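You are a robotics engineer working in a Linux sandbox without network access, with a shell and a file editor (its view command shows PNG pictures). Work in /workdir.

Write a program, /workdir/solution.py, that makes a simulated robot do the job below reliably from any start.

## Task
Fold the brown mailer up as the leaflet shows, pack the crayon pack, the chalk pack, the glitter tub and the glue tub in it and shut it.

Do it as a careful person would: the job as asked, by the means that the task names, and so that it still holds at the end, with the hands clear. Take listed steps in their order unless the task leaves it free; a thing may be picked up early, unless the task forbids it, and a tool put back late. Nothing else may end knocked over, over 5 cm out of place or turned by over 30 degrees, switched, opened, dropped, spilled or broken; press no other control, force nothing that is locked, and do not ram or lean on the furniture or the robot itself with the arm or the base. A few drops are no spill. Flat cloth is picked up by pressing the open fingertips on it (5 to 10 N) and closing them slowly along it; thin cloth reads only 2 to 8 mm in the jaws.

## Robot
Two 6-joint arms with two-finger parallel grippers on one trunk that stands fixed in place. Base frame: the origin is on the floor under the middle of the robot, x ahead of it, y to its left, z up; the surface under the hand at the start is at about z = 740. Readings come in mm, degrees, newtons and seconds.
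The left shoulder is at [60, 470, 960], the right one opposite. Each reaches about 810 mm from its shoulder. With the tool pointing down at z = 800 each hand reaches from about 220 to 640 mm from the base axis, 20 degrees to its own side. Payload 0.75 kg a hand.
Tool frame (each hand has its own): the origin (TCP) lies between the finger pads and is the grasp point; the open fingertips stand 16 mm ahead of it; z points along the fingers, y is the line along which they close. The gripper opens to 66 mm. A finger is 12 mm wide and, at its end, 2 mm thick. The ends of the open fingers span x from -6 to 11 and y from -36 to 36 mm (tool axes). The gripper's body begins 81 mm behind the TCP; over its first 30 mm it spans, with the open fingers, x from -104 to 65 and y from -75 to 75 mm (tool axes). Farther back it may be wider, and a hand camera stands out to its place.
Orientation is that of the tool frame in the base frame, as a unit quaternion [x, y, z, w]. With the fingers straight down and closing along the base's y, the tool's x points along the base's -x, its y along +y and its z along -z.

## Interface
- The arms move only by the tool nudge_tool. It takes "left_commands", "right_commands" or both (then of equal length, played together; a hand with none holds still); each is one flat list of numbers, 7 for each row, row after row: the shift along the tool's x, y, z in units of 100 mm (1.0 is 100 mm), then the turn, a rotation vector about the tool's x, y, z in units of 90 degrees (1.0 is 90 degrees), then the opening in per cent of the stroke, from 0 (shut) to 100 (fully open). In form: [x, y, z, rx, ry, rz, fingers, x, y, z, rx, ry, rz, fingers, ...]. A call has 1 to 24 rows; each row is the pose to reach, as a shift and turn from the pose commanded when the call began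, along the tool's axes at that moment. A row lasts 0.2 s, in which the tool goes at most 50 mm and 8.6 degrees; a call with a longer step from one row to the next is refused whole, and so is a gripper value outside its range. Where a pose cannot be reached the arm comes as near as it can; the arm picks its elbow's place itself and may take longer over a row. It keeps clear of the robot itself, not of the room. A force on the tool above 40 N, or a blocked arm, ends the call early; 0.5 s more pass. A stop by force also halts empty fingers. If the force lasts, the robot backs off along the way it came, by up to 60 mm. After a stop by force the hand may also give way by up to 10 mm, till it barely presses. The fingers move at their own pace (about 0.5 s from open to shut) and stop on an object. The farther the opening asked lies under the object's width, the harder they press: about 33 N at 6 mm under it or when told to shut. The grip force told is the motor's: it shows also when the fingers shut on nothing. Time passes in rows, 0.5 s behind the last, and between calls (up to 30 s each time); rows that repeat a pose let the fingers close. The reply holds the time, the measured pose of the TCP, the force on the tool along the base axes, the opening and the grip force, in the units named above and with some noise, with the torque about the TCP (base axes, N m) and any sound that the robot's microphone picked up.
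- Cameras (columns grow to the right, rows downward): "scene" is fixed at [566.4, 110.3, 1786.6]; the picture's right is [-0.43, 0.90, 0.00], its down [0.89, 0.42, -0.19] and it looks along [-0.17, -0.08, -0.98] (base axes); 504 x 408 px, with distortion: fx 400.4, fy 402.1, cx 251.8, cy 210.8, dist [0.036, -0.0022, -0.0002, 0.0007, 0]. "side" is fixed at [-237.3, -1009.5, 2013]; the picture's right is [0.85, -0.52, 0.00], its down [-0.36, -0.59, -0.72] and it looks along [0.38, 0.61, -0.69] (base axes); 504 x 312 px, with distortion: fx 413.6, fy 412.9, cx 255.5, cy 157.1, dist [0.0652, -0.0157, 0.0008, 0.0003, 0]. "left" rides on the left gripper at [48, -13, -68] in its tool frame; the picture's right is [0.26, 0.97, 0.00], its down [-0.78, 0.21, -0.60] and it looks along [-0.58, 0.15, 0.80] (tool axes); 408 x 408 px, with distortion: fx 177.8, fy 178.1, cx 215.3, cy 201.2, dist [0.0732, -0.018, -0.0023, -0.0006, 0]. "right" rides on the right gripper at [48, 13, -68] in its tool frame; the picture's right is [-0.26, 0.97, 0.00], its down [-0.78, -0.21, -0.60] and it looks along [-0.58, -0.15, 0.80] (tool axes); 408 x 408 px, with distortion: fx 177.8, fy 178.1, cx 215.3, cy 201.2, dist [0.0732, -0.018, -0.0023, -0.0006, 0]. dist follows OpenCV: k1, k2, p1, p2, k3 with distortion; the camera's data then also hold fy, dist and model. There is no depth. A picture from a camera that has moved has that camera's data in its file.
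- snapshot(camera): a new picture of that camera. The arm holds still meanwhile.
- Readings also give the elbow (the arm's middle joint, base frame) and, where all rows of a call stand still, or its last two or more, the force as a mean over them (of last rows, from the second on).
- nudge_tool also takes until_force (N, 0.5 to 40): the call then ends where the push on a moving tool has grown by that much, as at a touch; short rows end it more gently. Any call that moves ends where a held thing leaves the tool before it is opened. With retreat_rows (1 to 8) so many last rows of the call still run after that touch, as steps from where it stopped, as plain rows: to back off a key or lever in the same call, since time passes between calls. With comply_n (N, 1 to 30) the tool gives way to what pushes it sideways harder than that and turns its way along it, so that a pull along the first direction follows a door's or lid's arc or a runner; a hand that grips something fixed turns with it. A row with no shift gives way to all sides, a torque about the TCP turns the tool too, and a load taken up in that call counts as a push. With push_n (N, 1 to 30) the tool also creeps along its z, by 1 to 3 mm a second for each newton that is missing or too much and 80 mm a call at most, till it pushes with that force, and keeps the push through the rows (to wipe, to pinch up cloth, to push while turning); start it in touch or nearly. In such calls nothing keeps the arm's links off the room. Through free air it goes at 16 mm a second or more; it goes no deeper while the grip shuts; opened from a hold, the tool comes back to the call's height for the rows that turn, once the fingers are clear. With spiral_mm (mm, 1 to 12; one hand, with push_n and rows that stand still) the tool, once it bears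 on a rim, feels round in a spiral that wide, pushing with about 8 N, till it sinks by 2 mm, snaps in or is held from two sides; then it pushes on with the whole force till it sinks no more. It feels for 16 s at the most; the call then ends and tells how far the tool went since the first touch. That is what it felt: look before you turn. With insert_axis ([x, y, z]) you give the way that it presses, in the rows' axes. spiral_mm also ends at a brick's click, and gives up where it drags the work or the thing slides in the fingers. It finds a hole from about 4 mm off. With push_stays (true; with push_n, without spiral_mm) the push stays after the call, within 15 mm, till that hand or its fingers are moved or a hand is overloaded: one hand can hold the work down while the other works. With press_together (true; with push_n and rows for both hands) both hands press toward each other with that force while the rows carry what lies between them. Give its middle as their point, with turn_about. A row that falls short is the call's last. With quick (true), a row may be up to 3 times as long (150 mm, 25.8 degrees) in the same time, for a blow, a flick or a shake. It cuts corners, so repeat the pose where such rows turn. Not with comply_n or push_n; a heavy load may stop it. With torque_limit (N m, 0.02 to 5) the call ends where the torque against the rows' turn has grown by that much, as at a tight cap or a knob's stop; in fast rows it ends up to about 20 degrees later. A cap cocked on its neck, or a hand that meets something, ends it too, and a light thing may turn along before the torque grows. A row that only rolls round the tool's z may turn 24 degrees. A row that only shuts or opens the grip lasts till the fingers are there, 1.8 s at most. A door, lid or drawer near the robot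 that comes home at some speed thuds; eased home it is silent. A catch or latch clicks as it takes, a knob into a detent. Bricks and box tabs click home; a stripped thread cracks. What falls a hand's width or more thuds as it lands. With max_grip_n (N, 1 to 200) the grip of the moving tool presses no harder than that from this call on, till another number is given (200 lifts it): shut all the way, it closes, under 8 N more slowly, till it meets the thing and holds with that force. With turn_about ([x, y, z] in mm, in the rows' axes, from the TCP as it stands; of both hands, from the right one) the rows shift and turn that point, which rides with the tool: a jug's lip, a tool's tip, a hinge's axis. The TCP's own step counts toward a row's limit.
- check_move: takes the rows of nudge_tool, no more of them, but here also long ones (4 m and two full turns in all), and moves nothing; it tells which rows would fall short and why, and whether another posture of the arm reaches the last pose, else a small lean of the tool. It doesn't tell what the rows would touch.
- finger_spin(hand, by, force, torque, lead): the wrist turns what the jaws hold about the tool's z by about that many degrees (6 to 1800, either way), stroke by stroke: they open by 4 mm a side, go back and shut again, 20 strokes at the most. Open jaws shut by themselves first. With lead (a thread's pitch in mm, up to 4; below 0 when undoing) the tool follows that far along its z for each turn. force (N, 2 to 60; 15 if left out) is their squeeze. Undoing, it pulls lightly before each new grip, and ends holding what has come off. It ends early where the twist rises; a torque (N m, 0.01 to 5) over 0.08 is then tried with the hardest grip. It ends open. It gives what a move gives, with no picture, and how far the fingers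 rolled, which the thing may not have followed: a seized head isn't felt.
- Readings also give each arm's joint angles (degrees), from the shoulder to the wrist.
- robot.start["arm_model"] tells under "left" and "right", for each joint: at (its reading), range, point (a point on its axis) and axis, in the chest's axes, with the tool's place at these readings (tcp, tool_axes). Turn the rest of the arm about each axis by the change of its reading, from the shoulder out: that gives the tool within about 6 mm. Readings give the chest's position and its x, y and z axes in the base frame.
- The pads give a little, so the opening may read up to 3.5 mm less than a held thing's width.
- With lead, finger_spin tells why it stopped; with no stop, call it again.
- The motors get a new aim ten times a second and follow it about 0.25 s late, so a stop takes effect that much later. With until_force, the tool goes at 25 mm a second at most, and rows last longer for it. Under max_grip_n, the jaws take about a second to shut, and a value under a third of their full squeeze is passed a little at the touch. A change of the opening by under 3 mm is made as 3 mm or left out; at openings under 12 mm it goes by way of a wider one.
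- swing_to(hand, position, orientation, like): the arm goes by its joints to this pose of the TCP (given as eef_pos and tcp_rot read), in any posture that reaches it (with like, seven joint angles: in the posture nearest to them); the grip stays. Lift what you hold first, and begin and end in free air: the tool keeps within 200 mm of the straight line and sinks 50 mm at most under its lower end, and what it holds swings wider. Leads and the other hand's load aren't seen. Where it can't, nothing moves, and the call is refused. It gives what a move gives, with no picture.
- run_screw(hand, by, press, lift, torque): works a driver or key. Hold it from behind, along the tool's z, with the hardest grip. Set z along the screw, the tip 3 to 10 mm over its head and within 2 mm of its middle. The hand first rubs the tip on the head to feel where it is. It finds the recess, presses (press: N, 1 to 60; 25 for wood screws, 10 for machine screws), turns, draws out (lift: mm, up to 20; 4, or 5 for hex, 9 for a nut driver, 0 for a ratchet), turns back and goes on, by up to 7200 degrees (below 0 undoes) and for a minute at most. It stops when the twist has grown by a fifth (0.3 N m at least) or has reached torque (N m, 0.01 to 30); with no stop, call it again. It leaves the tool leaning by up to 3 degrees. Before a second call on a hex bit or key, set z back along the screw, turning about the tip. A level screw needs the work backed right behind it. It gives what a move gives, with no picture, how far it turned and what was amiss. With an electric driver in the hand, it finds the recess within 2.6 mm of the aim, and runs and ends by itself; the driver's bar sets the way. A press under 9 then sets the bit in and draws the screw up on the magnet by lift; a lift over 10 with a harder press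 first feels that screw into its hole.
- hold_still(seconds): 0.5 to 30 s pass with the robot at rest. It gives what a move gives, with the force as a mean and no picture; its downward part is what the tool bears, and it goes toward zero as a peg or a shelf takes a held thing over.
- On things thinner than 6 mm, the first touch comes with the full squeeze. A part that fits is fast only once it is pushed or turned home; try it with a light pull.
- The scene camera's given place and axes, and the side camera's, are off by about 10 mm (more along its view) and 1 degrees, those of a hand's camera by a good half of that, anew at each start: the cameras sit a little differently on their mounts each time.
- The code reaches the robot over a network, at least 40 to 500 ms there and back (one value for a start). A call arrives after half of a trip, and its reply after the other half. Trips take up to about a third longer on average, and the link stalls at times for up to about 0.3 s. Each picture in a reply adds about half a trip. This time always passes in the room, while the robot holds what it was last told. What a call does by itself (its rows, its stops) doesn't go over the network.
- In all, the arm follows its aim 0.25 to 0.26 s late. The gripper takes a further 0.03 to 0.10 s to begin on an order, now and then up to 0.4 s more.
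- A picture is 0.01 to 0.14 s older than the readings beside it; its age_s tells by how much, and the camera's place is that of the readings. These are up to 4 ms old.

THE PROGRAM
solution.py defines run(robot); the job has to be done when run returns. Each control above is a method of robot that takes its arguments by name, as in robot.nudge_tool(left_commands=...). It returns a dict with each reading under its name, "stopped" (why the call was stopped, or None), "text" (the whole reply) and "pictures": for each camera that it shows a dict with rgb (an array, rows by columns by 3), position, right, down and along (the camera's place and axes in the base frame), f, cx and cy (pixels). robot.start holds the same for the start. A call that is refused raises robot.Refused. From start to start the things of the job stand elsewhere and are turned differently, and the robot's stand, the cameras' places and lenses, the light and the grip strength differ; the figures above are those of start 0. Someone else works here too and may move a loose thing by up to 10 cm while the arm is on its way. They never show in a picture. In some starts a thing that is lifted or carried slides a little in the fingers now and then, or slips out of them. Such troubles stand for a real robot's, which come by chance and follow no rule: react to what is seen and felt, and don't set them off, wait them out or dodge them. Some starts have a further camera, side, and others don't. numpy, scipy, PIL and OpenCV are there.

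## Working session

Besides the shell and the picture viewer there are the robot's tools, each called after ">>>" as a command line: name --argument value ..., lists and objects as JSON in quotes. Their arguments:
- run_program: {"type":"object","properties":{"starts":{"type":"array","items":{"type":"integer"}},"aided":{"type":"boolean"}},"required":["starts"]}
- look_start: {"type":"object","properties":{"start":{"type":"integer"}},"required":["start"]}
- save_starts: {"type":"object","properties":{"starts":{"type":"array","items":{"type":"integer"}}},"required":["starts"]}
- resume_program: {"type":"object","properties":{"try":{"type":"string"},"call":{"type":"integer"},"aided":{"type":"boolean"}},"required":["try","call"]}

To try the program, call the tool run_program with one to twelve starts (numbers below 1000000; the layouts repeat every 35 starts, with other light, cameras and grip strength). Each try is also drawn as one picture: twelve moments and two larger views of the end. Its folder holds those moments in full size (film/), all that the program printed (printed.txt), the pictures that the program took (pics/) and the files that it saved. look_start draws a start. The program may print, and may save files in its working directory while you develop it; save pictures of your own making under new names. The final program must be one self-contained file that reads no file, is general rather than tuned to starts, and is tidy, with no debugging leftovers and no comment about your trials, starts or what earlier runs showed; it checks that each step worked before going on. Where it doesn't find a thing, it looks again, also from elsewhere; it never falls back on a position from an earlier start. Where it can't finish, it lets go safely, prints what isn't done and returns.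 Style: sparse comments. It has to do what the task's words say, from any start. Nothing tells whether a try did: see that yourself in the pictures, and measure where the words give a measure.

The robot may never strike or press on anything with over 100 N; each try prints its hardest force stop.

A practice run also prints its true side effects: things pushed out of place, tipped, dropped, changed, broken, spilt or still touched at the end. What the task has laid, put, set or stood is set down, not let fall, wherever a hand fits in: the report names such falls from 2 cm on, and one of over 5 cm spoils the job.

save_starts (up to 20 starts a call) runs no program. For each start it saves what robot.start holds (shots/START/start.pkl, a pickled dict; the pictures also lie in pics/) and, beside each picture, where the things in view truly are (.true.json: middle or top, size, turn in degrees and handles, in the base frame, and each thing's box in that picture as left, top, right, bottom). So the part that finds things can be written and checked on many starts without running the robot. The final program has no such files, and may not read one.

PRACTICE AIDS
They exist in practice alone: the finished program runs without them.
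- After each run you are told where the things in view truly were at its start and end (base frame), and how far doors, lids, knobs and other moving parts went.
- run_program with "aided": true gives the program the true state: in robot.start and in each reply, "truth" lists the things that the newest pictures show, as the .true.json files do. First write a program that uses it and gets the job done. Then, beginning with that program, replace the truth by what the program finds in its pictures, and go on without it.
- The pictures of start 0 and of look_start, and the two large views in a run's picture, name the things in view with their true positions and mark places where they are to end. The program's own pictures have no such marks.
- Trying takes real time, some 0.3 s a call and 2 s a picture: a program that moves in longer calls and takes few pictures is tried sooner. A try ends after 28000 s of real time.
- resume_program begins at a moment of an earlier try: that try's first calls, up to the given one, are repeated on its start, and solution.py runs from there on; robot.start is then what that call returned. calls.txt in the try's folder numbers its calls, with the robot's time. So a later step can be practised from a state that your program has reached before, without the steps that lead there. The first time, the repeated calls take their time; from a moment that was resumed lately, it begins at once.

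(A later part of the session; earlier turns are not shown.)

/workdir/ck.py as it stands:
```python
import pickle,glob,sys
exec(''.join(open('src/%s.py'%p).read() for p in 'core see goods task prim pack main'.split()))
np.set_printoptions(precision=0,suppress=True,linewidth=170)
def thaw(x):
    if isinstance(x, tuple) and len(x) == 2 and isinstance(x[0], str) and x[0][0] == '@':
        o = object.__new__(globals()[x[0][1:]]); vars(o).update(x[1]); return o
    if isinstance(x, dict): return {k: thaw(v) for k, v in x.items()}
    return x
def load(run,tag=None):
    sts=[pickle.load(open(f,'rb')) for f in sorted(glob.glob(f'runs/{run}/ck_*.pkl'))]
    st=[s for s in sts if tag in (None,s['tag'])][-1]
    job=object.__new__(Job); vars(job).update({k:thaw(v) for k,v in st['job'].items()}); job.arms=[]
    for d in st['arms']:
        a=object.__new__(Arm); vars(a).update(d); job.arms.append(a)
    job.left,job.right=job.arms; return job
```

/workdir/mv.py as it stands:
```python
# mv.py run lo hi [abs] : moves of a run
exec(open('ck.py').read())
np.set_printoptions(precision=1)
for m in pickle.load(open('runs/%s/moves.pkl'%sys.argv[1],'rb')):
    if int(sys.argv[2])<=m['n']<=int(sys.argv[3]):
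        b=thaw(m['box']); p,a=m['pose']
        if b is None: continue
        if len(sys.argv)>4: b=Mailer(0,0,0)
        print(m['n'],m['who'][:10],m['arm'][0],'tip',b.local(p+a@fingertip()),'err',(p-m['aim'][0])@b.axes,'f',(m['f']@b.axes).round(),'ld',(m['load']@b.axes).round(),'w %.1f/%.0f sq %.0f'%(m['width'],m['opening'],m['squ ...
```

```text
truly, at the start (base frame, mm): brown mailer middle [274.0, 177.0, 741.0], turned -88.0 degrees; crayon pack middle [310.0, -181.0, 753.0], turned 4.0 degrees; brown mailer inside top [278.0, 177.0, 743.0], turned -88.0 degrees; chalk pack middle [390.0, -180.0, 753.0], turned -1.0 degrees; glitter tub middle [311.0, -281.0, 756.0], turned 1.0 degrees; glue tub middle [391.0, -280.0, 756.0], turned 1.0 degrees; goods tray middle [350.0, -223.0, 746.0], turned 1.0 degrees; brown mailer right back ear middle [369.0, 52.0, 741.0], turned to 0.0 degrees (shut 90.0, open 0.0); brown mailer right outer wall middle [277.0, 42.0, 741.0], turned to 0.0 degrees (shut 90.0, open 0.0); brown mailer back wall middle [367.0, 179.0, 741.0], turned to -0.0 degrees (shut 90.0, open 0.0); brown mailer right wall top middle [278.0, 7.0, 741.0], turned to 0.0 degrees (shut 90.0, open 0.0); brown mailer right lid wing middle [462.0, 66.0, 741.0], turned to 0.0 degrees (shut 90.0, open 0.0); brown mailer right inner wall middle [279.0, -27.0, 741.0], turned to 0.0 degrees (shut 90.0, open 0.0); brown mailer lid middle [458.0, 182.0, 741.0], turned to -0.0 degrees (shut 90.0, open 0.0); brown mailer right front ear middle [185.0, 47.0, 741.0], turned to -0.0 degrees (shut 90.0, open 0.0); brown mailer front wall middle [181.0, 174.0, 741.0], turned to 0.0 degrees (shut 90.0, open 0.0)
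truly, at the end (base frame, mm): brown mailer middle [382.0, 206.0, 741.0], turned -88.0 degrees; crayon pack middle [385.0, 260.0, 752.0], turned -93.0 degrees; brown mailer inside top [386.0, 206.0, 743.0], turned -88.0 degrees; chalk pack middle [385.0, 211.0, 752.0], turned 91.0 degrees; glitter tub middle [409.0, 159.0, 755.0], turned -58.0 degrees; glue tub middle [369.0, 160.0, 755.0], turned 2.0 degrees; brown mailer left wall top middle [380.0, 306.0, 805.0], turned to 88.4 degrees (shut 90.0, open 0.0); brown mailer left front ear middle [345.0, 305.0, 772.0], turned to 89.5 degrees (shut 90.0, open 0.0); brown mailer left outer wall middle [380.0, 309.0, 773.0], turned to 89.6 degrees (shut 90.0, open 0.0); brown mailer left inner wall middle [380.0, 302.0, 774.0], turned to 91.0 degrees (shut 90.0, open 0.0); brown mailer left lid wing middle [380.0, 296.0, 779.0], turned to 94.1 degrees (shut 90.0, open 0.0); brown mailer left back ear middle [413.0, 307.0, 771.0], turned to 89.6 degrees (shut 90.0, open 0.0)
truly, parts that move: brown mailer right back ear turns from 90 (shut) to 0 (open) degrees: 0 at the start, -2.9 to 105.1 on the way, 89.5 at the end; brown mailer right outer wall turns from 90 (shut) to 0 (open) degrees: 0 at the start, -0.1 to 90.4 on the way, 89.6 at the end; brown mailer back wall turns from 90 (shut) to 0 (open) degrees: -0 at the start, -0.3 to 91.2 on the way, 91.2 at the end; brown mailer right wall top turns from 90 (shut) to 0 (open) degrees: 0 at the start, -0.3 to 93.4 on the way, 92.8 at the end; brown mailer right lid wing turns from 90 (shut) to 0 (open) degrees: 0 at the start, 0 to 172 on the way, 94.9 at the end; brown mailer right inner wall turns from 90 (shut) to 0 (open) degrees: 0 at the start, 0 to 111.4 on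 the way, 86.6 at the end; brown mailer lid turns from 90 (shut) to 0 (open) degrees: -0 at the start, -28.7 to 91 on the way, 91 at the end; brown mailer right front ear turns from 90 (shut) to 0 (open) degrees: -0 at the start, -5.7 to 90.9 on the way, 89.5 at the end
all done

start 57: the program ran to its end; ended at 1374 s after 602 calls; force stops 0; side effects: none; picture: runs/098_start57/film.png
truly, at the start (base frame, mm): brown mailer middle [280.0, 172.0, 741.0], turned -105.0 degrees; crayon pack middle [379.0, -363.0, 753.0], turned 147.0 degrees; brown mailer inside top [284.0, 171.0, 743.0], turned -105.0 degrees; chalk pack middle [314.0, -315.0, 753.0], turned 142.0 degrees; glitter tub middle [437.0, -282.0, 756.0], turned 144.0 degrees; glue tub middle [373.0, -235.0, 756.0], turned 144.0 degrees; brown mailer right back ear middle [336.0, 25.0, 741.0], turned to 0.0 degrees (shut 90.0, open 0.0); brown mailer back wall middle [370.0, 148.0, 741.0], turned to -0.0 degrees (shut 90.0, open 0.0); brown mailer right lid wing middle [429.0, 12.0, 741.0], turned to 0.0 degrees (shut 90.0, open 0.0); brown mailer right outer wall middle [245.0, 42.0, 741.0], turned to 0.0 degrees (shut 90.0, open 0.0); brown mailer lid middle [458.0, 124.0, 741.0], turned to -0.0 degrees (shut 90.0, open 0.0); brown mailer right wall top middle [236.0, 8.0, 741.0], turned to 0.0 degrees (shut 90.0, open 0.0); brown mailer right inner wall middle [227.0, -25.0, 741.0], turned to 0.0 degrees (shut 90.0, open 0.0); brown mailer tuck flap middle [543.0, 101.0, 741.0], turned to -0.0 degrees (shut 90.0, open 0.0); brown mailer front wall middle [191.0, 196.0, 741.0], turned to 0.0 degrees (shut 90.0, open 0.0); brown mailer left back ear middle [402.0, 271.0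, 741.0], turned to 0.0 degrees (shut 90.0, open 0.0)
truly, at the end (base frame, mm): brown mailer middle [397.0, 202.0, 741.0], turned -88.0 degrees; crayon pack middle [395.0, 256.0, 752.0], turned -90.0 degrees; brown mailer inside top [401.0, 202.0, 743.0], turned -88.0 degrees; chalk pack middle [397.0, 206.0, 752.0], turned -87.0 degrees; glitter tub middle [424.0, 154.0, 755.0], turned 88.0 degrees; glue tub middle [380.0, 153.0, 755.0], turned 146.0 degrees; brown mailer left wall top middle [393.0, 302.0, 805.0], turned to 88.8 degrees (shut 90.0, open 0.0); brown mailer left front ear middle [359.0, 300.0, 772.0], turned to 89.5 degrees (shut 90.0, open 0.0); brown mailer left outer wall middle [393.0, 305.0, 773.0], turned to 89.6 degrees (shut 90.0, open 0.0); brown mailer left lid wing middle [393.0, 292.0, 782.0], turned to 93.6 degrees (shut 90.0, open 0.0); brown mailer left inner wall middle [393.0, 298.0, 774.0], turned to 90.6 degrees (shut 90.0, open 0.0); brown mailer left back ear middle [427.0, 303.0, 771.0], turned to 89.6 degrees (shut 90.0, open 0.0); goods tray middle [371.0, -305.0, 746.0], turned 144.0 degrees
truly, parts that move: brown mailer right back ear turns from 90 (shut) to 0 (open) degrees: 0 at the start, -2.5 to 103.7 on the way, 89.5 at the end; brown mailer back wall turns from 90 (shut) to 0 (open) degrees: -0 at the start, -0.2 to 91.2 on the way, 91.2 at the end; brown mailer right lid wing turns from 90 (shut) to 0 (open) degrees: 0 at the start, -0.2 to 172 on the way, 94.3 at the end; brown mailer right outer wall turns from 90 (shut) to 0 (open) degrees: 0 at the start, -0.1 to 90.4 on the way, 89.6 at the end; brown mailer lid turns from 90 (shut) to 0 (open) degrees: -0 at the start, -30.3 to 88.1 on the way, 88.1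 at the end; brown mailer right wall top turns from 90 (shut) to 0 (open) degrees: 0 at the start, 0 to 92.6 on the way, 88.3 at the end; brown mailer right inner wall turns from 90 (shut) to 0 (open) degrees: 0 at the start, 0 to 111.2 on the way, 91 at the end; brown mailer tuck flap turns from 90 (shut) to 0 (open) degrees: -0 at the start, -20.9 to 134.2 on the way, 91.5 at the end
all done

start 58: the program ran to its end; ended at 1180 s after 572 calls; force stops 0; side effects: none; picture: runs/098_start58/film.png
truly, at the start (base frame, mm): brown mailer middle [362.0, 225.0, 741.0], turned -64.0 degrees; crayon pack middle [458.0, -178.0, 753.0], turned -173.0 degrees; brown mailer inside top [366.0, 226.0, 743.0], turned -64.0 degrees; chalk pack middle [378.0, -184.0, 753.0], turned -178.0 degrees; glitter tub middle [450.0, -78.0, 756.0], turned -176.0 degrees; glue tub middle [371.0, -84.0, 756.0], turned -176.0 degrees; goods tray middle [415.0, -139.0, 746.0], turned -176.0 degrees; brown mailer right inner wall middle [452.0, 41.0, 741.0], turned to 0.0 degrees (shut 90.0, open 0.0); brown mailer right wall top middle [437.0, 72.0, 741.0], turned to 0.0 degrees (shut 90.0, open 0.0); brown mailer right front ear middle [336.0, 70.0, 741.0], turned to -0.0 degrees (shut 90.0, open 0.0); brown mailer right outer wall middle [422.0, 103.0, 741.0], turned to 0.0 degrees (shut 90.0, open 0.0); brown mailer front wall middle [279.0, 184.0, 741.0], turned to 0.0 degrees (shut 90.0, open 0.0); brown mailer back wall middle [446.0, 265.0, 741.0], turned to -0.0 degrees (shut 90.0, open 0.0); brown mailer left outer wall middle [303.0, 346.0, 741.0], turned to 0.0 degrees (shut 90.0, open 0.0); brown mailer right back ear middle [501.0, 150.0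, 741.0], turned to 0.0 degrees (shut 90.0, open 0.0); brown mailer left front ear middle [224.0, 299.0, 741.0], turned to -0.0 degrees (shut 90.0, open 0.0)
truly, at the end (base frame, mm): brown mailer middle [398.0, 205.0, 741.0], turned -88.0 degrees; crayon pack middle [400.0, 256.0, 752.0], turned 92.0 degrees; brown mailer inside top [402.0, 206.0, 743.0], turned -88.0 degrees; chalk pack middle [405.0, 208.0, 752.0], turned 92.0 degrees; glitter tub middle [430.0, 158.0, 755.0], turned 3.0 degrees; glue tub middle [386.0, 156.0, 755.0], turned -116.0 degrees; brown mailer left wall top middle [396.0, 306.0, 805.0], turned to 88.6 degrees (shut 90.0, open 0.0); brown mailer left front ear middle [361.0, 305.0, 772.0], turned to 89.5 degrees (shut 90.0, open 0.0); brown mailer left outer wall middle [396.0, 309.0, 773.0], turned to 89.6 degrees (shut 90.0, open 0.0); brown mailer left inner wall middle [396.0, 302.0, 774.0], turned to 90.8 degrees (shut 90.0, open 0.0); brown mailer left lid wing middle [396.0, 296.0, 779.0], turned to 93.2 degrees (shut 90.0, open 0.0); brown mailer left back ear middle [429.0, 306.0, 771.0], turned to 89.6 degrees (shut 90.0, open 0.0)
truly, parts that move: brown mailer right inner wall turns from 90 (shut) to 0 (open) degrees: 0 at the start, 0 to 111.8 on the way, 87.3 at the end; brown mailer right wall top turns from 90 (shut) to 0 (open) degrees: 0 at the start, -0.1 to 92.8 on the way, 91.9 at the end; brown mailer right front ear turns from 90 (shut) to 0 (open) degrees: -0 at the start, -5.4 to 91.8 on the way, 89.5 at the end; brown mailer right outer wall turns from 90 (shut) to 0 (open) degrees: 0 at the start, -0.1 to 90.4 on the way, 89.6 at the end; brown mailer front wall turns from 90 (shut) to 0 (open) degrees: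 0 at the start, 0 to 139.5 on the way, 89.2 at the end; brown mailer back wall turns from 90 (shut) to 0 (open) degrees: -0 at the start, -0.2 to 91.2 on the way, 91.2 at the end; brown mailer left outer wall turns from 90 (shut) to 0 (open) degrees: 0 at the start, -0.1 to 90.5 on the way, 89.6 at the end; brown mailer right back ear turns from 90 (shut) to 0 (open) degrees: 0 at the start, -3.6 to 102.1 on the way, 89.5 at the end
all done

start 59: the program ran to its end; ended at 242 s after 140 calls; force stops 0; side effects: none; picture: runs/098_start59/film.png
truly, at the start (base frame, mm): brown mailer middle [271.0, 294.0, 741.0], turned -60.0 degrees; crayon pack middle [307.0, -145.0, 753.0], turned -17.0 degrees; brown mailer inside top [274.0, 296.0, 743.0], turned -60.0 degrees; chalk pack middle [382.0, -172.0, 753.0], turned -22.0 degrees; glitter tub middle [273.0, -239.0, 756.0], turned -20.0 degrees; glue tub middle [348.0, -266.0, 756.0], turned -20.0 degrees; brown mailer right wall top middle [356.0, 147.0, 741.0], turned to 0.0 degrees (shut 90.0, open 0.0); brown mailer right outer wall middle [339.0, 177.0, 741.0], turned to 0.0 degrees (shut 90.0, open 0.0); brown mailer right inner wall middle [373.0, 117.0, 741.0], turned to 0.0 degrees (shut 90.0, open 0.0); brown mailer right back ear middle [414.0, 229.0, 741.0], turned to 0.0 degrees (shut 90.0, open 0.0); brown mailer right front ear middle [255.0, 137.0, 741.0], turned to -0.0 degrees (shut 90.0, open 0.0); goods tray middle [331.0, -198.0, 746.0], turned -20.0 degrees; brown mailer right lid wing middle [489.0, 287.0, 741.0], turned to 0.0 degrees (shut 90.0, open 0.0); brown mailer back wall middle [351.0, 340.0, 741.0], turned to -0.0 degrees (shut 90.0, open 0.0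); brown mailer front wall middle [191.0, 247.0, 741.0], turned to 0.0 degrees (shut 90.0, open 0.0); brown mailer lid middle [430.0, 386.0, 741.0], turned to -0.0 degrees (shut 90.0, open 0.0)
truly, at the end (base frame, mm): brown mailer middle [257.0, 304.0, 742.0], turned -59.0 degrees; crayon pack middle [307.0, -145.0, 753.0], turned -17.0 degrees; brown mailer inside top [261.0, 306.0, 743.0], turned -59.0 degrees; chalk pack middle [382.0, -172.0, 753.0], turned -22.0 degrees; glitter tub middle [273.0, -239.0, 756.0], turned -20.0 degrees; glue tub middle [348.0, -266.0, 756.0], turned -20.0 degrees; brown mailer right outer wall middle [326.0, 188.0, 742.0], turned to -0.0 degrees (shut 90.0, open 0.0); brown mailer right wall top middle [344.0, 158.0, 742.0], turned to 0.0 degrees (shut 90.0, open 0.0); brown mailer right front ear middle [244.0, 147.0, 742.0], turned to 0.0 degrees (shut 90.0, open 0.0); brown mailer right back ear middle [401.0, 241.0, 742.0], turned to 0.0 degrees (shut 90.0, open 0.0); brown mailer right inner wall middle [362.0, 128.0, 742.0], turned to 0.0 degrees (shut 90.0, open 0.0); brown mailer front wall middle [178.0, 256.0, 742.0], turned to 0.0 degrees (shut 90.0, open 0.0); brown mailer back wall middle [337.0, 351.0, 742.0], turned to -0.0 degrees (shut 90.0, open 0.0); brown mailer right lid wing middle [476.0, 299.0, 742.0], turned to 0.0 degrees (shut 90.0, open 0.0); brown mailer lid middle [416.0, 398.0, 742.0], turned to 0.0 degrees (shut 90.0, open 0.0); brown mailer left outer wall middle [188.0, 420.0, 742.0], turned to 0.0 degrees (shut 90.0, open 0.0)
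truly, parts that move: brown mailer right wall top turns from 90 (shut) to 0 (open) degrees: 0 at the start, 0 to 0 on the way, 0 at the end; brown mailer right outer wall turns from 90 (shut) to 0 (open) degrees: 0 at the start, 0 to 0 on the way, -0 at the end; brown mailer right inner wall turns from 90 (shut) to 0 (open) degrees: 0 at the start, 0 to 0 on the way, 0 at the end; brown mailer right back ear turns from 90 (shut) to 0 (open) degrees: 0 at the start, 0 to 0 on the way, 0 at the end; brown mailer right front ear turns from 90 (shut) to 0 (open) degrees: -0 at the start, -0 to -0 on the way, 0 at the end; brown mailer right lid wing turns from 90 (shut) to 0 (open) degrees: 0 at the start, 0 to 0 on the way, 0 at the end; brown mailer back wall turns from 90 (shut) to 0 (open) degrees: -0 at the start, -0 to -0 on the way, -0 at the end; brown mailer front wall turns from 90 (shut) to 0 (open) degrees: 0 at the start, 0 to 0 on the way, 0 at the end
gave up: the front wall

start 60: the program ran to its end; ended at 1293 s after 618 calls; force stops 0; side effects: none; picture: runs/098_start60/film.png
truly, at the start (base frame, mm): brown mailer middle [368.0, 217.0, 741.0], turned -60.0 degrees; crayon pack middle [470.0, -314.0, 753.0], turned 66.0 degrees; brown mailer inside top [372.0, 219.0, 743.0], turned -60.0 degrees; chalk pack middle [507.0, -242.0, 753.0], turned 61.0 degrees; glitter tub middle [559.0, -359.0, 756.0], turned 63.0 degrees; glue tub middle [596.0, -288.0, 756.0], turned 63.0 degrees; brown mailer right front ear middle [351.0, 61.0, 741.0], turned to -0.0 degrees (shut 90.0, open 0.0); goods tray middle [526.0, -297.0, 746.0], turned 63.0 degrees; brown mailer right outer wall middle [435.0, 100.0, 741.0], turned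 to 0.0 degrees (shut 90.0, open 0.0); brown mailer right wall top middle [452.0, 70.0, 741.0], turned to 0.0 degrees (shut 90.0, open 0.0); brown mailer right inner wall middle [469.0, 40.0, 741.0], turned to 0.0 degrees (shut 90.0, open 0.0); brown mailer front wall middle [288.0, 172.0, 741.0], turned to 0.0 degrees (shut 90.0, open 0.0); brown mailer right back ear middle [511.0, 152.0, 741.0], turned to 0.0 degrees (shut 90.0, open 0.0); brown mailer back wall middle [449.0, 263.0, 741.0], turned to -0.0 degrees (shut 90.0, open 0.0); brown mailer left front ear middle [226.0, 283.0, 741.0], turned to -0.0 degrees (shut 90.0, open 0.0); brown mailer left outer wall middle [302.0, 335.0, 741.0], turned to 0.0 degrees (shut 90.0, open 0.0)
truly, at the end (base frame, mm): brown mailer middle [408.0, 206.0, 741.0], turned -89.0 degrees; crayon pack middle [406.0, 261.0, 752.0], turned -91.0 degrees; brown mailer inside top [412.0, 207.0, 743.0], turned -89.0 degrees; chalk pack middle [413.0, 209.0, 752.0], turned -89.0 degrees; glitter tub middle [433.0, 157.0, 755.0], turned 5.0 degrees; glue tub middle [390.0, 158.0, 755.0], turned 64.0 degrees; brown mailer left wall top middle [406.0, 307.0, 805.0], turned to 88.5 degrees (shut 90.0, open 0.0); brown mailer left front ear middle [371.0, 306.0, 772.0], turned to 89.5 degrees (shut 90.0, open 0.0); brown mailer left outer wall middle [406.0, 310.0, 773.0], turned to 89.6 degrees (shut 90.0, open 0.0); brown mailer left lid wing middle [405.0, 297.0, 782.0], turned to 92.8 degrees (shut 90.0, open 0.0); brown mailer left inner wall middle [406.0, 303.0, 774.0], turned to 90.8 degrees (shut 90.0, open 0.0); brown mailer left back ear middle [439.0, 307.0, 771.0], turned to 89.6 degrees (shut 90.0, open 0.0)
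truly, parts that move: brown mailer right front ear turns from 90 (shut) to 0 (open) degrees: -0 at the start, -5.6 to 90 on the way, 89.5 at the end; brown mailer right outer wall turns from 90 (shut) to 0 (open) degrees: 0 at the start, -0.6 to 90.4 on the way, 89.6 at the end; brown mailer right wall top turns from 90 (shut) to 0 (open) degrees: 0 at the start, 0 to 94.7 on the way, 93.5 at the end; brown mailer right inner wall turns from 90 (shut) to 0 (open) degrees: 0 at the start, 0 to 111.4 on the way, 85.8 at the end; brown mailer front wall turns from 90 (shut) to 0 (open) degrees: 0 at the start, 0 to 139.7 on the way, 89.3 at the end; brown mailer right back ear turns from 90 (shut) to 0 (open) degrees: 0 at the start, -4.4 to 94.1 on the way, 89.5 at the end; brown mailer back wall turns from 90 (shut) to 0 (open) degrees: -0 at the start, -0.1 to 91.2 on the way, 91.2 at the end; brown mailer left front ear turns from 90 (shut) to 0 (open) degrees: -0 at the start, -5.6 to 172 on the way, 89.5 at the end
all done

start 68: the program ran to its end; ended at 1410 s after 600 calls; force stops 0; side effects: none; picture: runs/098_start68/film.png
truly, at the start (base frame, mm): brown mailer middle [349.0, 378.0, 741.0], turned -96.0 degrees; crayon pack middle [412.0, -12.0, 753.0], turned 10.0 degrees; brown mailer inside top [353.0, 378.0, 743.0], turned -96.0 degrees; chalk pack middle [491.0, -2.0, 753.0], turned 5.0 degrees; glitter tub middle [424.0, -111.0, 756.0], turned 7.0 degrees; glue tub middle [504.0, -101.0, 756.0], turned 7.0 degrees; brown mailer right outer wall middle [334.0, 244.0, 741.0], turned to 0.0 degrees (shut 90.0, open 0.0); brown mailer front wall middle [257.0, 389.0, 741.0], turned to 0.0 degrees (shut 90.0, open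 0.0); brown mailer right front ear middle [244.0, 262.0, 741.0], turned to -0.0 degrees (shut 90.0, open 0.0); brown mailer right wall top middle [330.0, 210.0, 741.0], turned to 0.0 degrees (shut 90.0, open 0.0); brown mailer back wall middle [441.0, 368.0, 741.0], turned to -0.0 degrees (shut 90.0, open 0.0); brown mailer right back ear middle [426.0, 242.0, 741.0], turned to 0.0 degrees (shut 90.0, open 0.0); brown mailer right inner wall middle [326.0, 175.0, 741.0], turned to 0.0 degrees (shut 90.0, open 0.0); brown mailer left outer wall middle [364.0, 513.0, 741.0], turned to 0.0 degrees (shut 90.0, open 0.0); brown mailer left front ear middle [272.0, 515.0, 741.0], turned to -0.0 degrees (shut 90.0, open 0.0); goods tray middle [457.0, -48.0, 746.0], turned 7.0 degrees
truly, at the end (base frame, mm): brown mailer middle [400.0, 201.0, 741.0], turned -90.0 degrees; crayon pack middle [400.0, 255.0, 752.0], turned 89.0 degrees; brown mailer inside top [404.0, 201.0, 743.0], turned -90.0 degrees; chalk pack middle [401.0, 204.0, 752.0], turned -88.0 degrees; glitter tub middle [423.0, 151.0, 755.0], turned -53.0 degrees; glue tub middle [383.0, 150.0, 755.0], turned 7.0 degrees; brown mailer left wall top middle [399.0, 301.0, 805.0], turned to 85.9 degrees (shut 90.0, open 0.0); brown mailer left front ear middle [365.0, 301.0, 772.0], turned to 89.5 degrees (shut 90.0, open 0.0); brown mailer left outer wall middle [399.0, 304.0, 773.0], turned to 89.6 degrees (shut 90.0, open 0.0); brown mailer left inner wall middle [399.0, 297.0, 774.0], turned to 93.5 degrees (shut 90.0, open 0.0); brown mailer left lid wing middle [399.0, 291.0, 781.0], turned to 93.5 degrees (shut 90.0, open 0.0); brown mailer left back ear middle [433.0, 301.0, 771.0], turned to 89.6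 degrees (shut 90.0, open 0.0)
truly, parts that move: brown mailer right outer wall turns from 90 (shut) to 0 (open) degrees: 0 at the start, -0.7 to 90.4 on the way, 89.6 at the end; brown mailer front wall turns from 90 (shut) to 0 (open) degrees: 0 at the start, 0 to 139.7 on the way, 89.1 at the end; brown mailer right front ear turns from 90 (shut) to 0 (open) degrees: -0 at the start, -5.7 to 90.3 on the way, 89.5 at the end; brown mailer right wall top turns from 90 (shut) to 0 (open) degrees: 0 at the start, -0.1 to 93.7 on the way, 92.7 at the end; brown mailer back wall turns from 90 (shut) to 0 (open) degrees: -0 at the start, -0.1 to 91.2 on the way, 91.2 at the end; brown mailer right back ear turns from 90 (shut) to 0 (open) degrees: 0 at the start, -2.7 to 101.8 on the way, 89.5 at the end; brown mailer right inner wall turns from 90 (shut) to 0 (open) degrees: 0 at the start, -0.1 to 111.6 on the way, 86.6 at the end; brown mailer left outer wall turns from 90 (shut) to 0 (open) degrees: 0 at the start, -0.1 to 90.5 on the way, 89.6 at the end
all done
```

```bash
cd /workdir
cp -r src old/src_098; for s in 48 50 51 52 53 54 56 57 58 59 60 68; do echo "== $s $(grep ' fold_back ' runs/098_start$s/log.txt | tail -1 | cut -c1-90)"; grep -E "FAILED|STOP|TXT" runs/098_start$s/log.txt | grep -v "held thing left\|click" | cut -c1-170 | head -5; done
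```

```text
== 48 149 fold_back (338 236 -87) d -6 -0 0.5 z1.5 bw=74 l=7 tf=13-3  | 1.00 1.00
== 50 149 fold_back (336 242 -88) d -8 7 0.2 z0.2 bw=74 l=7 tf=12  | 1.00 0.99
== 51 197 fold_back (333 232 -87) d -1 -2 0.6 z0.0 bw=74 l=7 tf=12  | 1.00 1.00
== 52 153 fold_back (332 314 -86) d -2 -5 -0.2 z1.1 bw=74 l=8 tf=12  | 1.00 1.00
== 53 226 fold_back (327 240 -88) d 0 1 0.6 z1.0 bw=74 l=8 tf=12  | 0.99 1.00
FAILED 105 the front wall : a flap could not be prised up ['fold_front', 'prise', 'need']
== 54 164 fold_back (332 242 -86) d 1 -5 -0.1 z0.0 bw=74 l=8 tf=12  | 1.00 1.00
FAILED 245 rolling the right wall : the mailer has moved ['whole', 'prop', 'bear_on', 'begin', 'need']
FAILED 548 packing the chalk pack : the chalk pack did not get into the mailer ['pack', 'need']
FAILED 611 packing the chalk pack : the chalk pack did not get into the mailer ['pack', 'need']
FAILED 671 packing the chalk pack : the chalk pack did not get into the mailer ['pack', 'need']
FAILED 737 packing the chalk pack : the chalk pack did not get into the mailer ['pack', 'need']
== 56 228 fold_back (326 237 -87) d 6 -3 0.4 z0.6 bw=73+3 l=9-3 tf=11  | 0.99 1.00
FAILED 105 the front wall : a flap could not be prised up ['fold_front', 'prise', 'need']
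FAILED 614 shutting the lid : the left hand cannot reach [522. 207. 981.] ['shut', 'arrive', 'logged_move', 'move', 'within_limits', 'commands']
== 57 176 fold_back (336 238 -87) d -6 2 0.1 z-0.2 bw=71 l=10-4 tf=12  | 0.99 0.99
== 58 145 fold_back (333 235 -86) d 2 -1 -0.0 z0.8 bw=73 l=8 tf=12  | 1.00 1.00
== 59 
FAILED 76 the front wall : the fingertips did not enter the slots ['fold_front', 'bring', 'carry']
FAILED 111 the front wall : the left hand cannot reach [309. 218. 759.] ['fold_front', 'bring', 'carry', 'logged_move', 'move', 'within_limits', 'commands']
FAILED 124 the front wall : the left hand cannot reach [310. 218. 758.] ['fold_front', 'bring', 'carry', 'logged_move', 'move', 'within_limits', 'commands']
FAILED 138 the front wall : the left hand cannot reach [309. 218. 758.] ['fold_front', 'bring', 'carry', 'logged_move', 'move', 'within_limits', 'commands']
== 60 179 fold_back (338 234 -86) d -6 -2 -0.2 z0.9 bw=74 l=7 tf=12  | 0.99 1.00
== 68 173 fold_back (333 295 -85) d -3 -1 0.2 z1.2 bw=73 l=7 tf=13-3  | 0.99 1.00
FAILED 563 shutting the lid : the left hand cannot reach [520. 205. 979.] ['shut', 'arrive', 'logged_move', 'move', 'within_limits', 'commands']
FAILED 573 shutting the lid : the left hand cannot reach [520. 206. 979.] ['shut', 'arrive', 'logged_move', 'move', 'within_limits', 'commands']
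```

```bash
cd /workdir && cut -c1-160 runs/098_start59/log.txt | head -24; python3 mv.py 098_start59 36 62 | cut -c1-140
```

```text
35 survey (271 294 -60) d 1 -2 0.6 z-0.0  | 1.00
CKPT finding the mailer | call 36 t 86 real 90
39 carry (271 294 -60) d 2 -4 0.7 z-0.1  | 1.00 1.00
50 carry (267 298 -59) d 2 -4 0.0 z0.1  | 1.00 1.00
59 carry (265 299 -59) d 2 -4 0.1 z-0.1  | 1.00 1.00
68 carry (262 298 -60) d 2 -3 0.6 z-0.1  | 1.00 1.00
FAILED 76 the front wall : the fingertips did not enter the slots ['fold_front', 'bring', 'carry']
82 T  (261 300 -60) d 3 -5 0.6 z-0.1 
83 run (261 300 -60) d 1 -2 0.6 z0.0  | 1.00
86 carry (261 300 -60) d 2 -3 0.7 z-0.2  | 1.00 1.00
96 carry (259 301 -60) d 2 -3 0.8 z-0.1  | 1.00 1.00
107 carry (257 304 -59) d 3 -4 0.2 z-0.1  | 1.00 1.00
FAILED 111 the front wall : the left hand cannot reach [309. 218. 759.] ['fold_front', 'bring', 'carry', 'logged_move', 'move', 'within_limits', 'commands']
117 T  (257 304 -59) d 3 -4 0.2 z-0.1 
118 run (257 304 -59) d 1 -2 0.2 z-0.0  | 1.00
121 carry (257 304 -59) d 3 -4 0.2 z-0.3  | 1.00 1.00
FAILED 124 the front wall : the left hand cannot reach [310. 218. 758.] ['fold_front', 'bring', 'carry', 'logged_move', 'move', 'within_limits', 'commands']
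130 T  (257 304 -59) d 3 -4 0.2 z-0.3 
131 run (257 304 -59) d 1 -2 0.2 z-0.0  | 1.00
134 carry (257 304 -59) d 2 -4 0.2 z-0.3  | 1.00 1.00
FAILED 138 the front wall : the left hand cannot reach [309. 218. 758.] ['fold_front', 'bring', 'carry', 'logged_move', 'move', 'within_limits', 'commands']
140 T  (257 304 -59) d 2 -4 0.2 z-0.3 
37 carry l tip [100.9   1.   62.2] err [2.7 1.  0.5] f [-7. -2.  4.] ld [0. 0. 0.] w 66.0/66 sq 0
40 carry l tip [98.5  1.  10.7] err [-1.   0.9  0.9] f [-3. -0.  5.] ld [0. 0. 0.] w 66.0/66 sq 0
41 carry l tip [98.   0.8  9.3] err [-1.4  0.8 -0.5] f [-6. -1.  4.] ld [0. 0. 0.] w 66.0/66 sq 0
42 carry l tip [98.8 -1.6  9.3] err [-0.5 -1.6 -0.5] f [-6. -2.  2.] ld [0. 0. 0.] w 66.0/66 sq 0
43 carry l tip [98.5 -0.1  9.2] err [-0.8 -0.2 -0.5] f [-7. -2.  1.] ld [0. 0. 0.] w 66.0/66 sq 0
44 carry l tip [97.9 -0.9  3.3] err [ 2.  -0.9  1.2] f [ 7.  2. -2.] ld [ 0.  0. -4.] w 66.0/66 sq 0
45 carry l tip [95.2  0.3  3.2] err [-0.6  0.3  1.1] f [4. 2. 3.] ld [ 0.  0. -4.] w 37.8/20 sq 12
46 carry l tip [96.3  1.   3.7] err [0.4 0.9 1.6] f [3. 1. 0.] ld [ 0.  0. -4.] w 45.9/46 sq 0
47 carry l tip [92.7 -0.1 58.2] err [-2.9 -0.1 -3.8] f [ 0. -0. -9.] ld [0. 0. 0.] w 45.9/46 sq 0
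48 carry l tip [94.7  0.6 59.9] err [-3.4  0.6 -1.8] f [-6. -0.  2.] ld [0. 0. 0.] w 66.0/66 sq 0
51 carry l tip [101.7  -0.9   9.4] err [ 0.4 -0.9 -0.3] f [1. 2. 6.] ld [0. 0. 0.] w 66.0/66 sq 0
52 carry l tip [101.6  -0.3   9.4] err [ 0.3 -0.3 -0.4] f [2. 0. 0.] ld [0. 0. 0.] w 66.0/66 sq 0
53 carry l tip [100.2  -1.1   4.1] err [ 2.3 -1.1  2.1] f [7. 1. 4.] ld [ 0.  0. -4.] w 65.7/66 sq 0
54 carry l tip [97.5 -0.   3.1] err [-0.4  0.   1.1] f [2. 1. 4.] ld [ 0.  0. -4.] w 37.8/20 sq 11
55 carry l tip [97.   0.1  3.1] err [-0.8  0.1  1. ] f [ 1. -0.  3.] ld [ 0.  0. -4.] w 45.9/46 sq 0
56 carry l tip [96.  -0.4 59.7] err [-1.7 -0.3 -2.3] f [ 1. -1. -9.] ld [0. 0. 0.] w 45.9/46 sq 0
57 carry l tip [97.7 -0.2 60.9] err [-0.6 -0.2 -0.9] f [-2. -1. -6.] ld [0. 0. 0.] w 66.0/66 sq 0
60 carry l tip [97.5  0.9 10.5] err [0.1 0.9 0.8] f [1. 2. 4.] ld [0. 0. 0.] w 66.0/66 sq 0
61 carry l tip [97.8  0.  10.2] err [0.5 0.  0.5] f [-1. -1.  3.] ld [0. 0. 0.] w 66.0/66 sq 0
62 carry l tip [96.7 -0.7  4.6] err [ 2.8 -0.6  2.5] f [6. 1. 0.] ld [ 0.  0. -4.] w 65.7/66 sq 0
```

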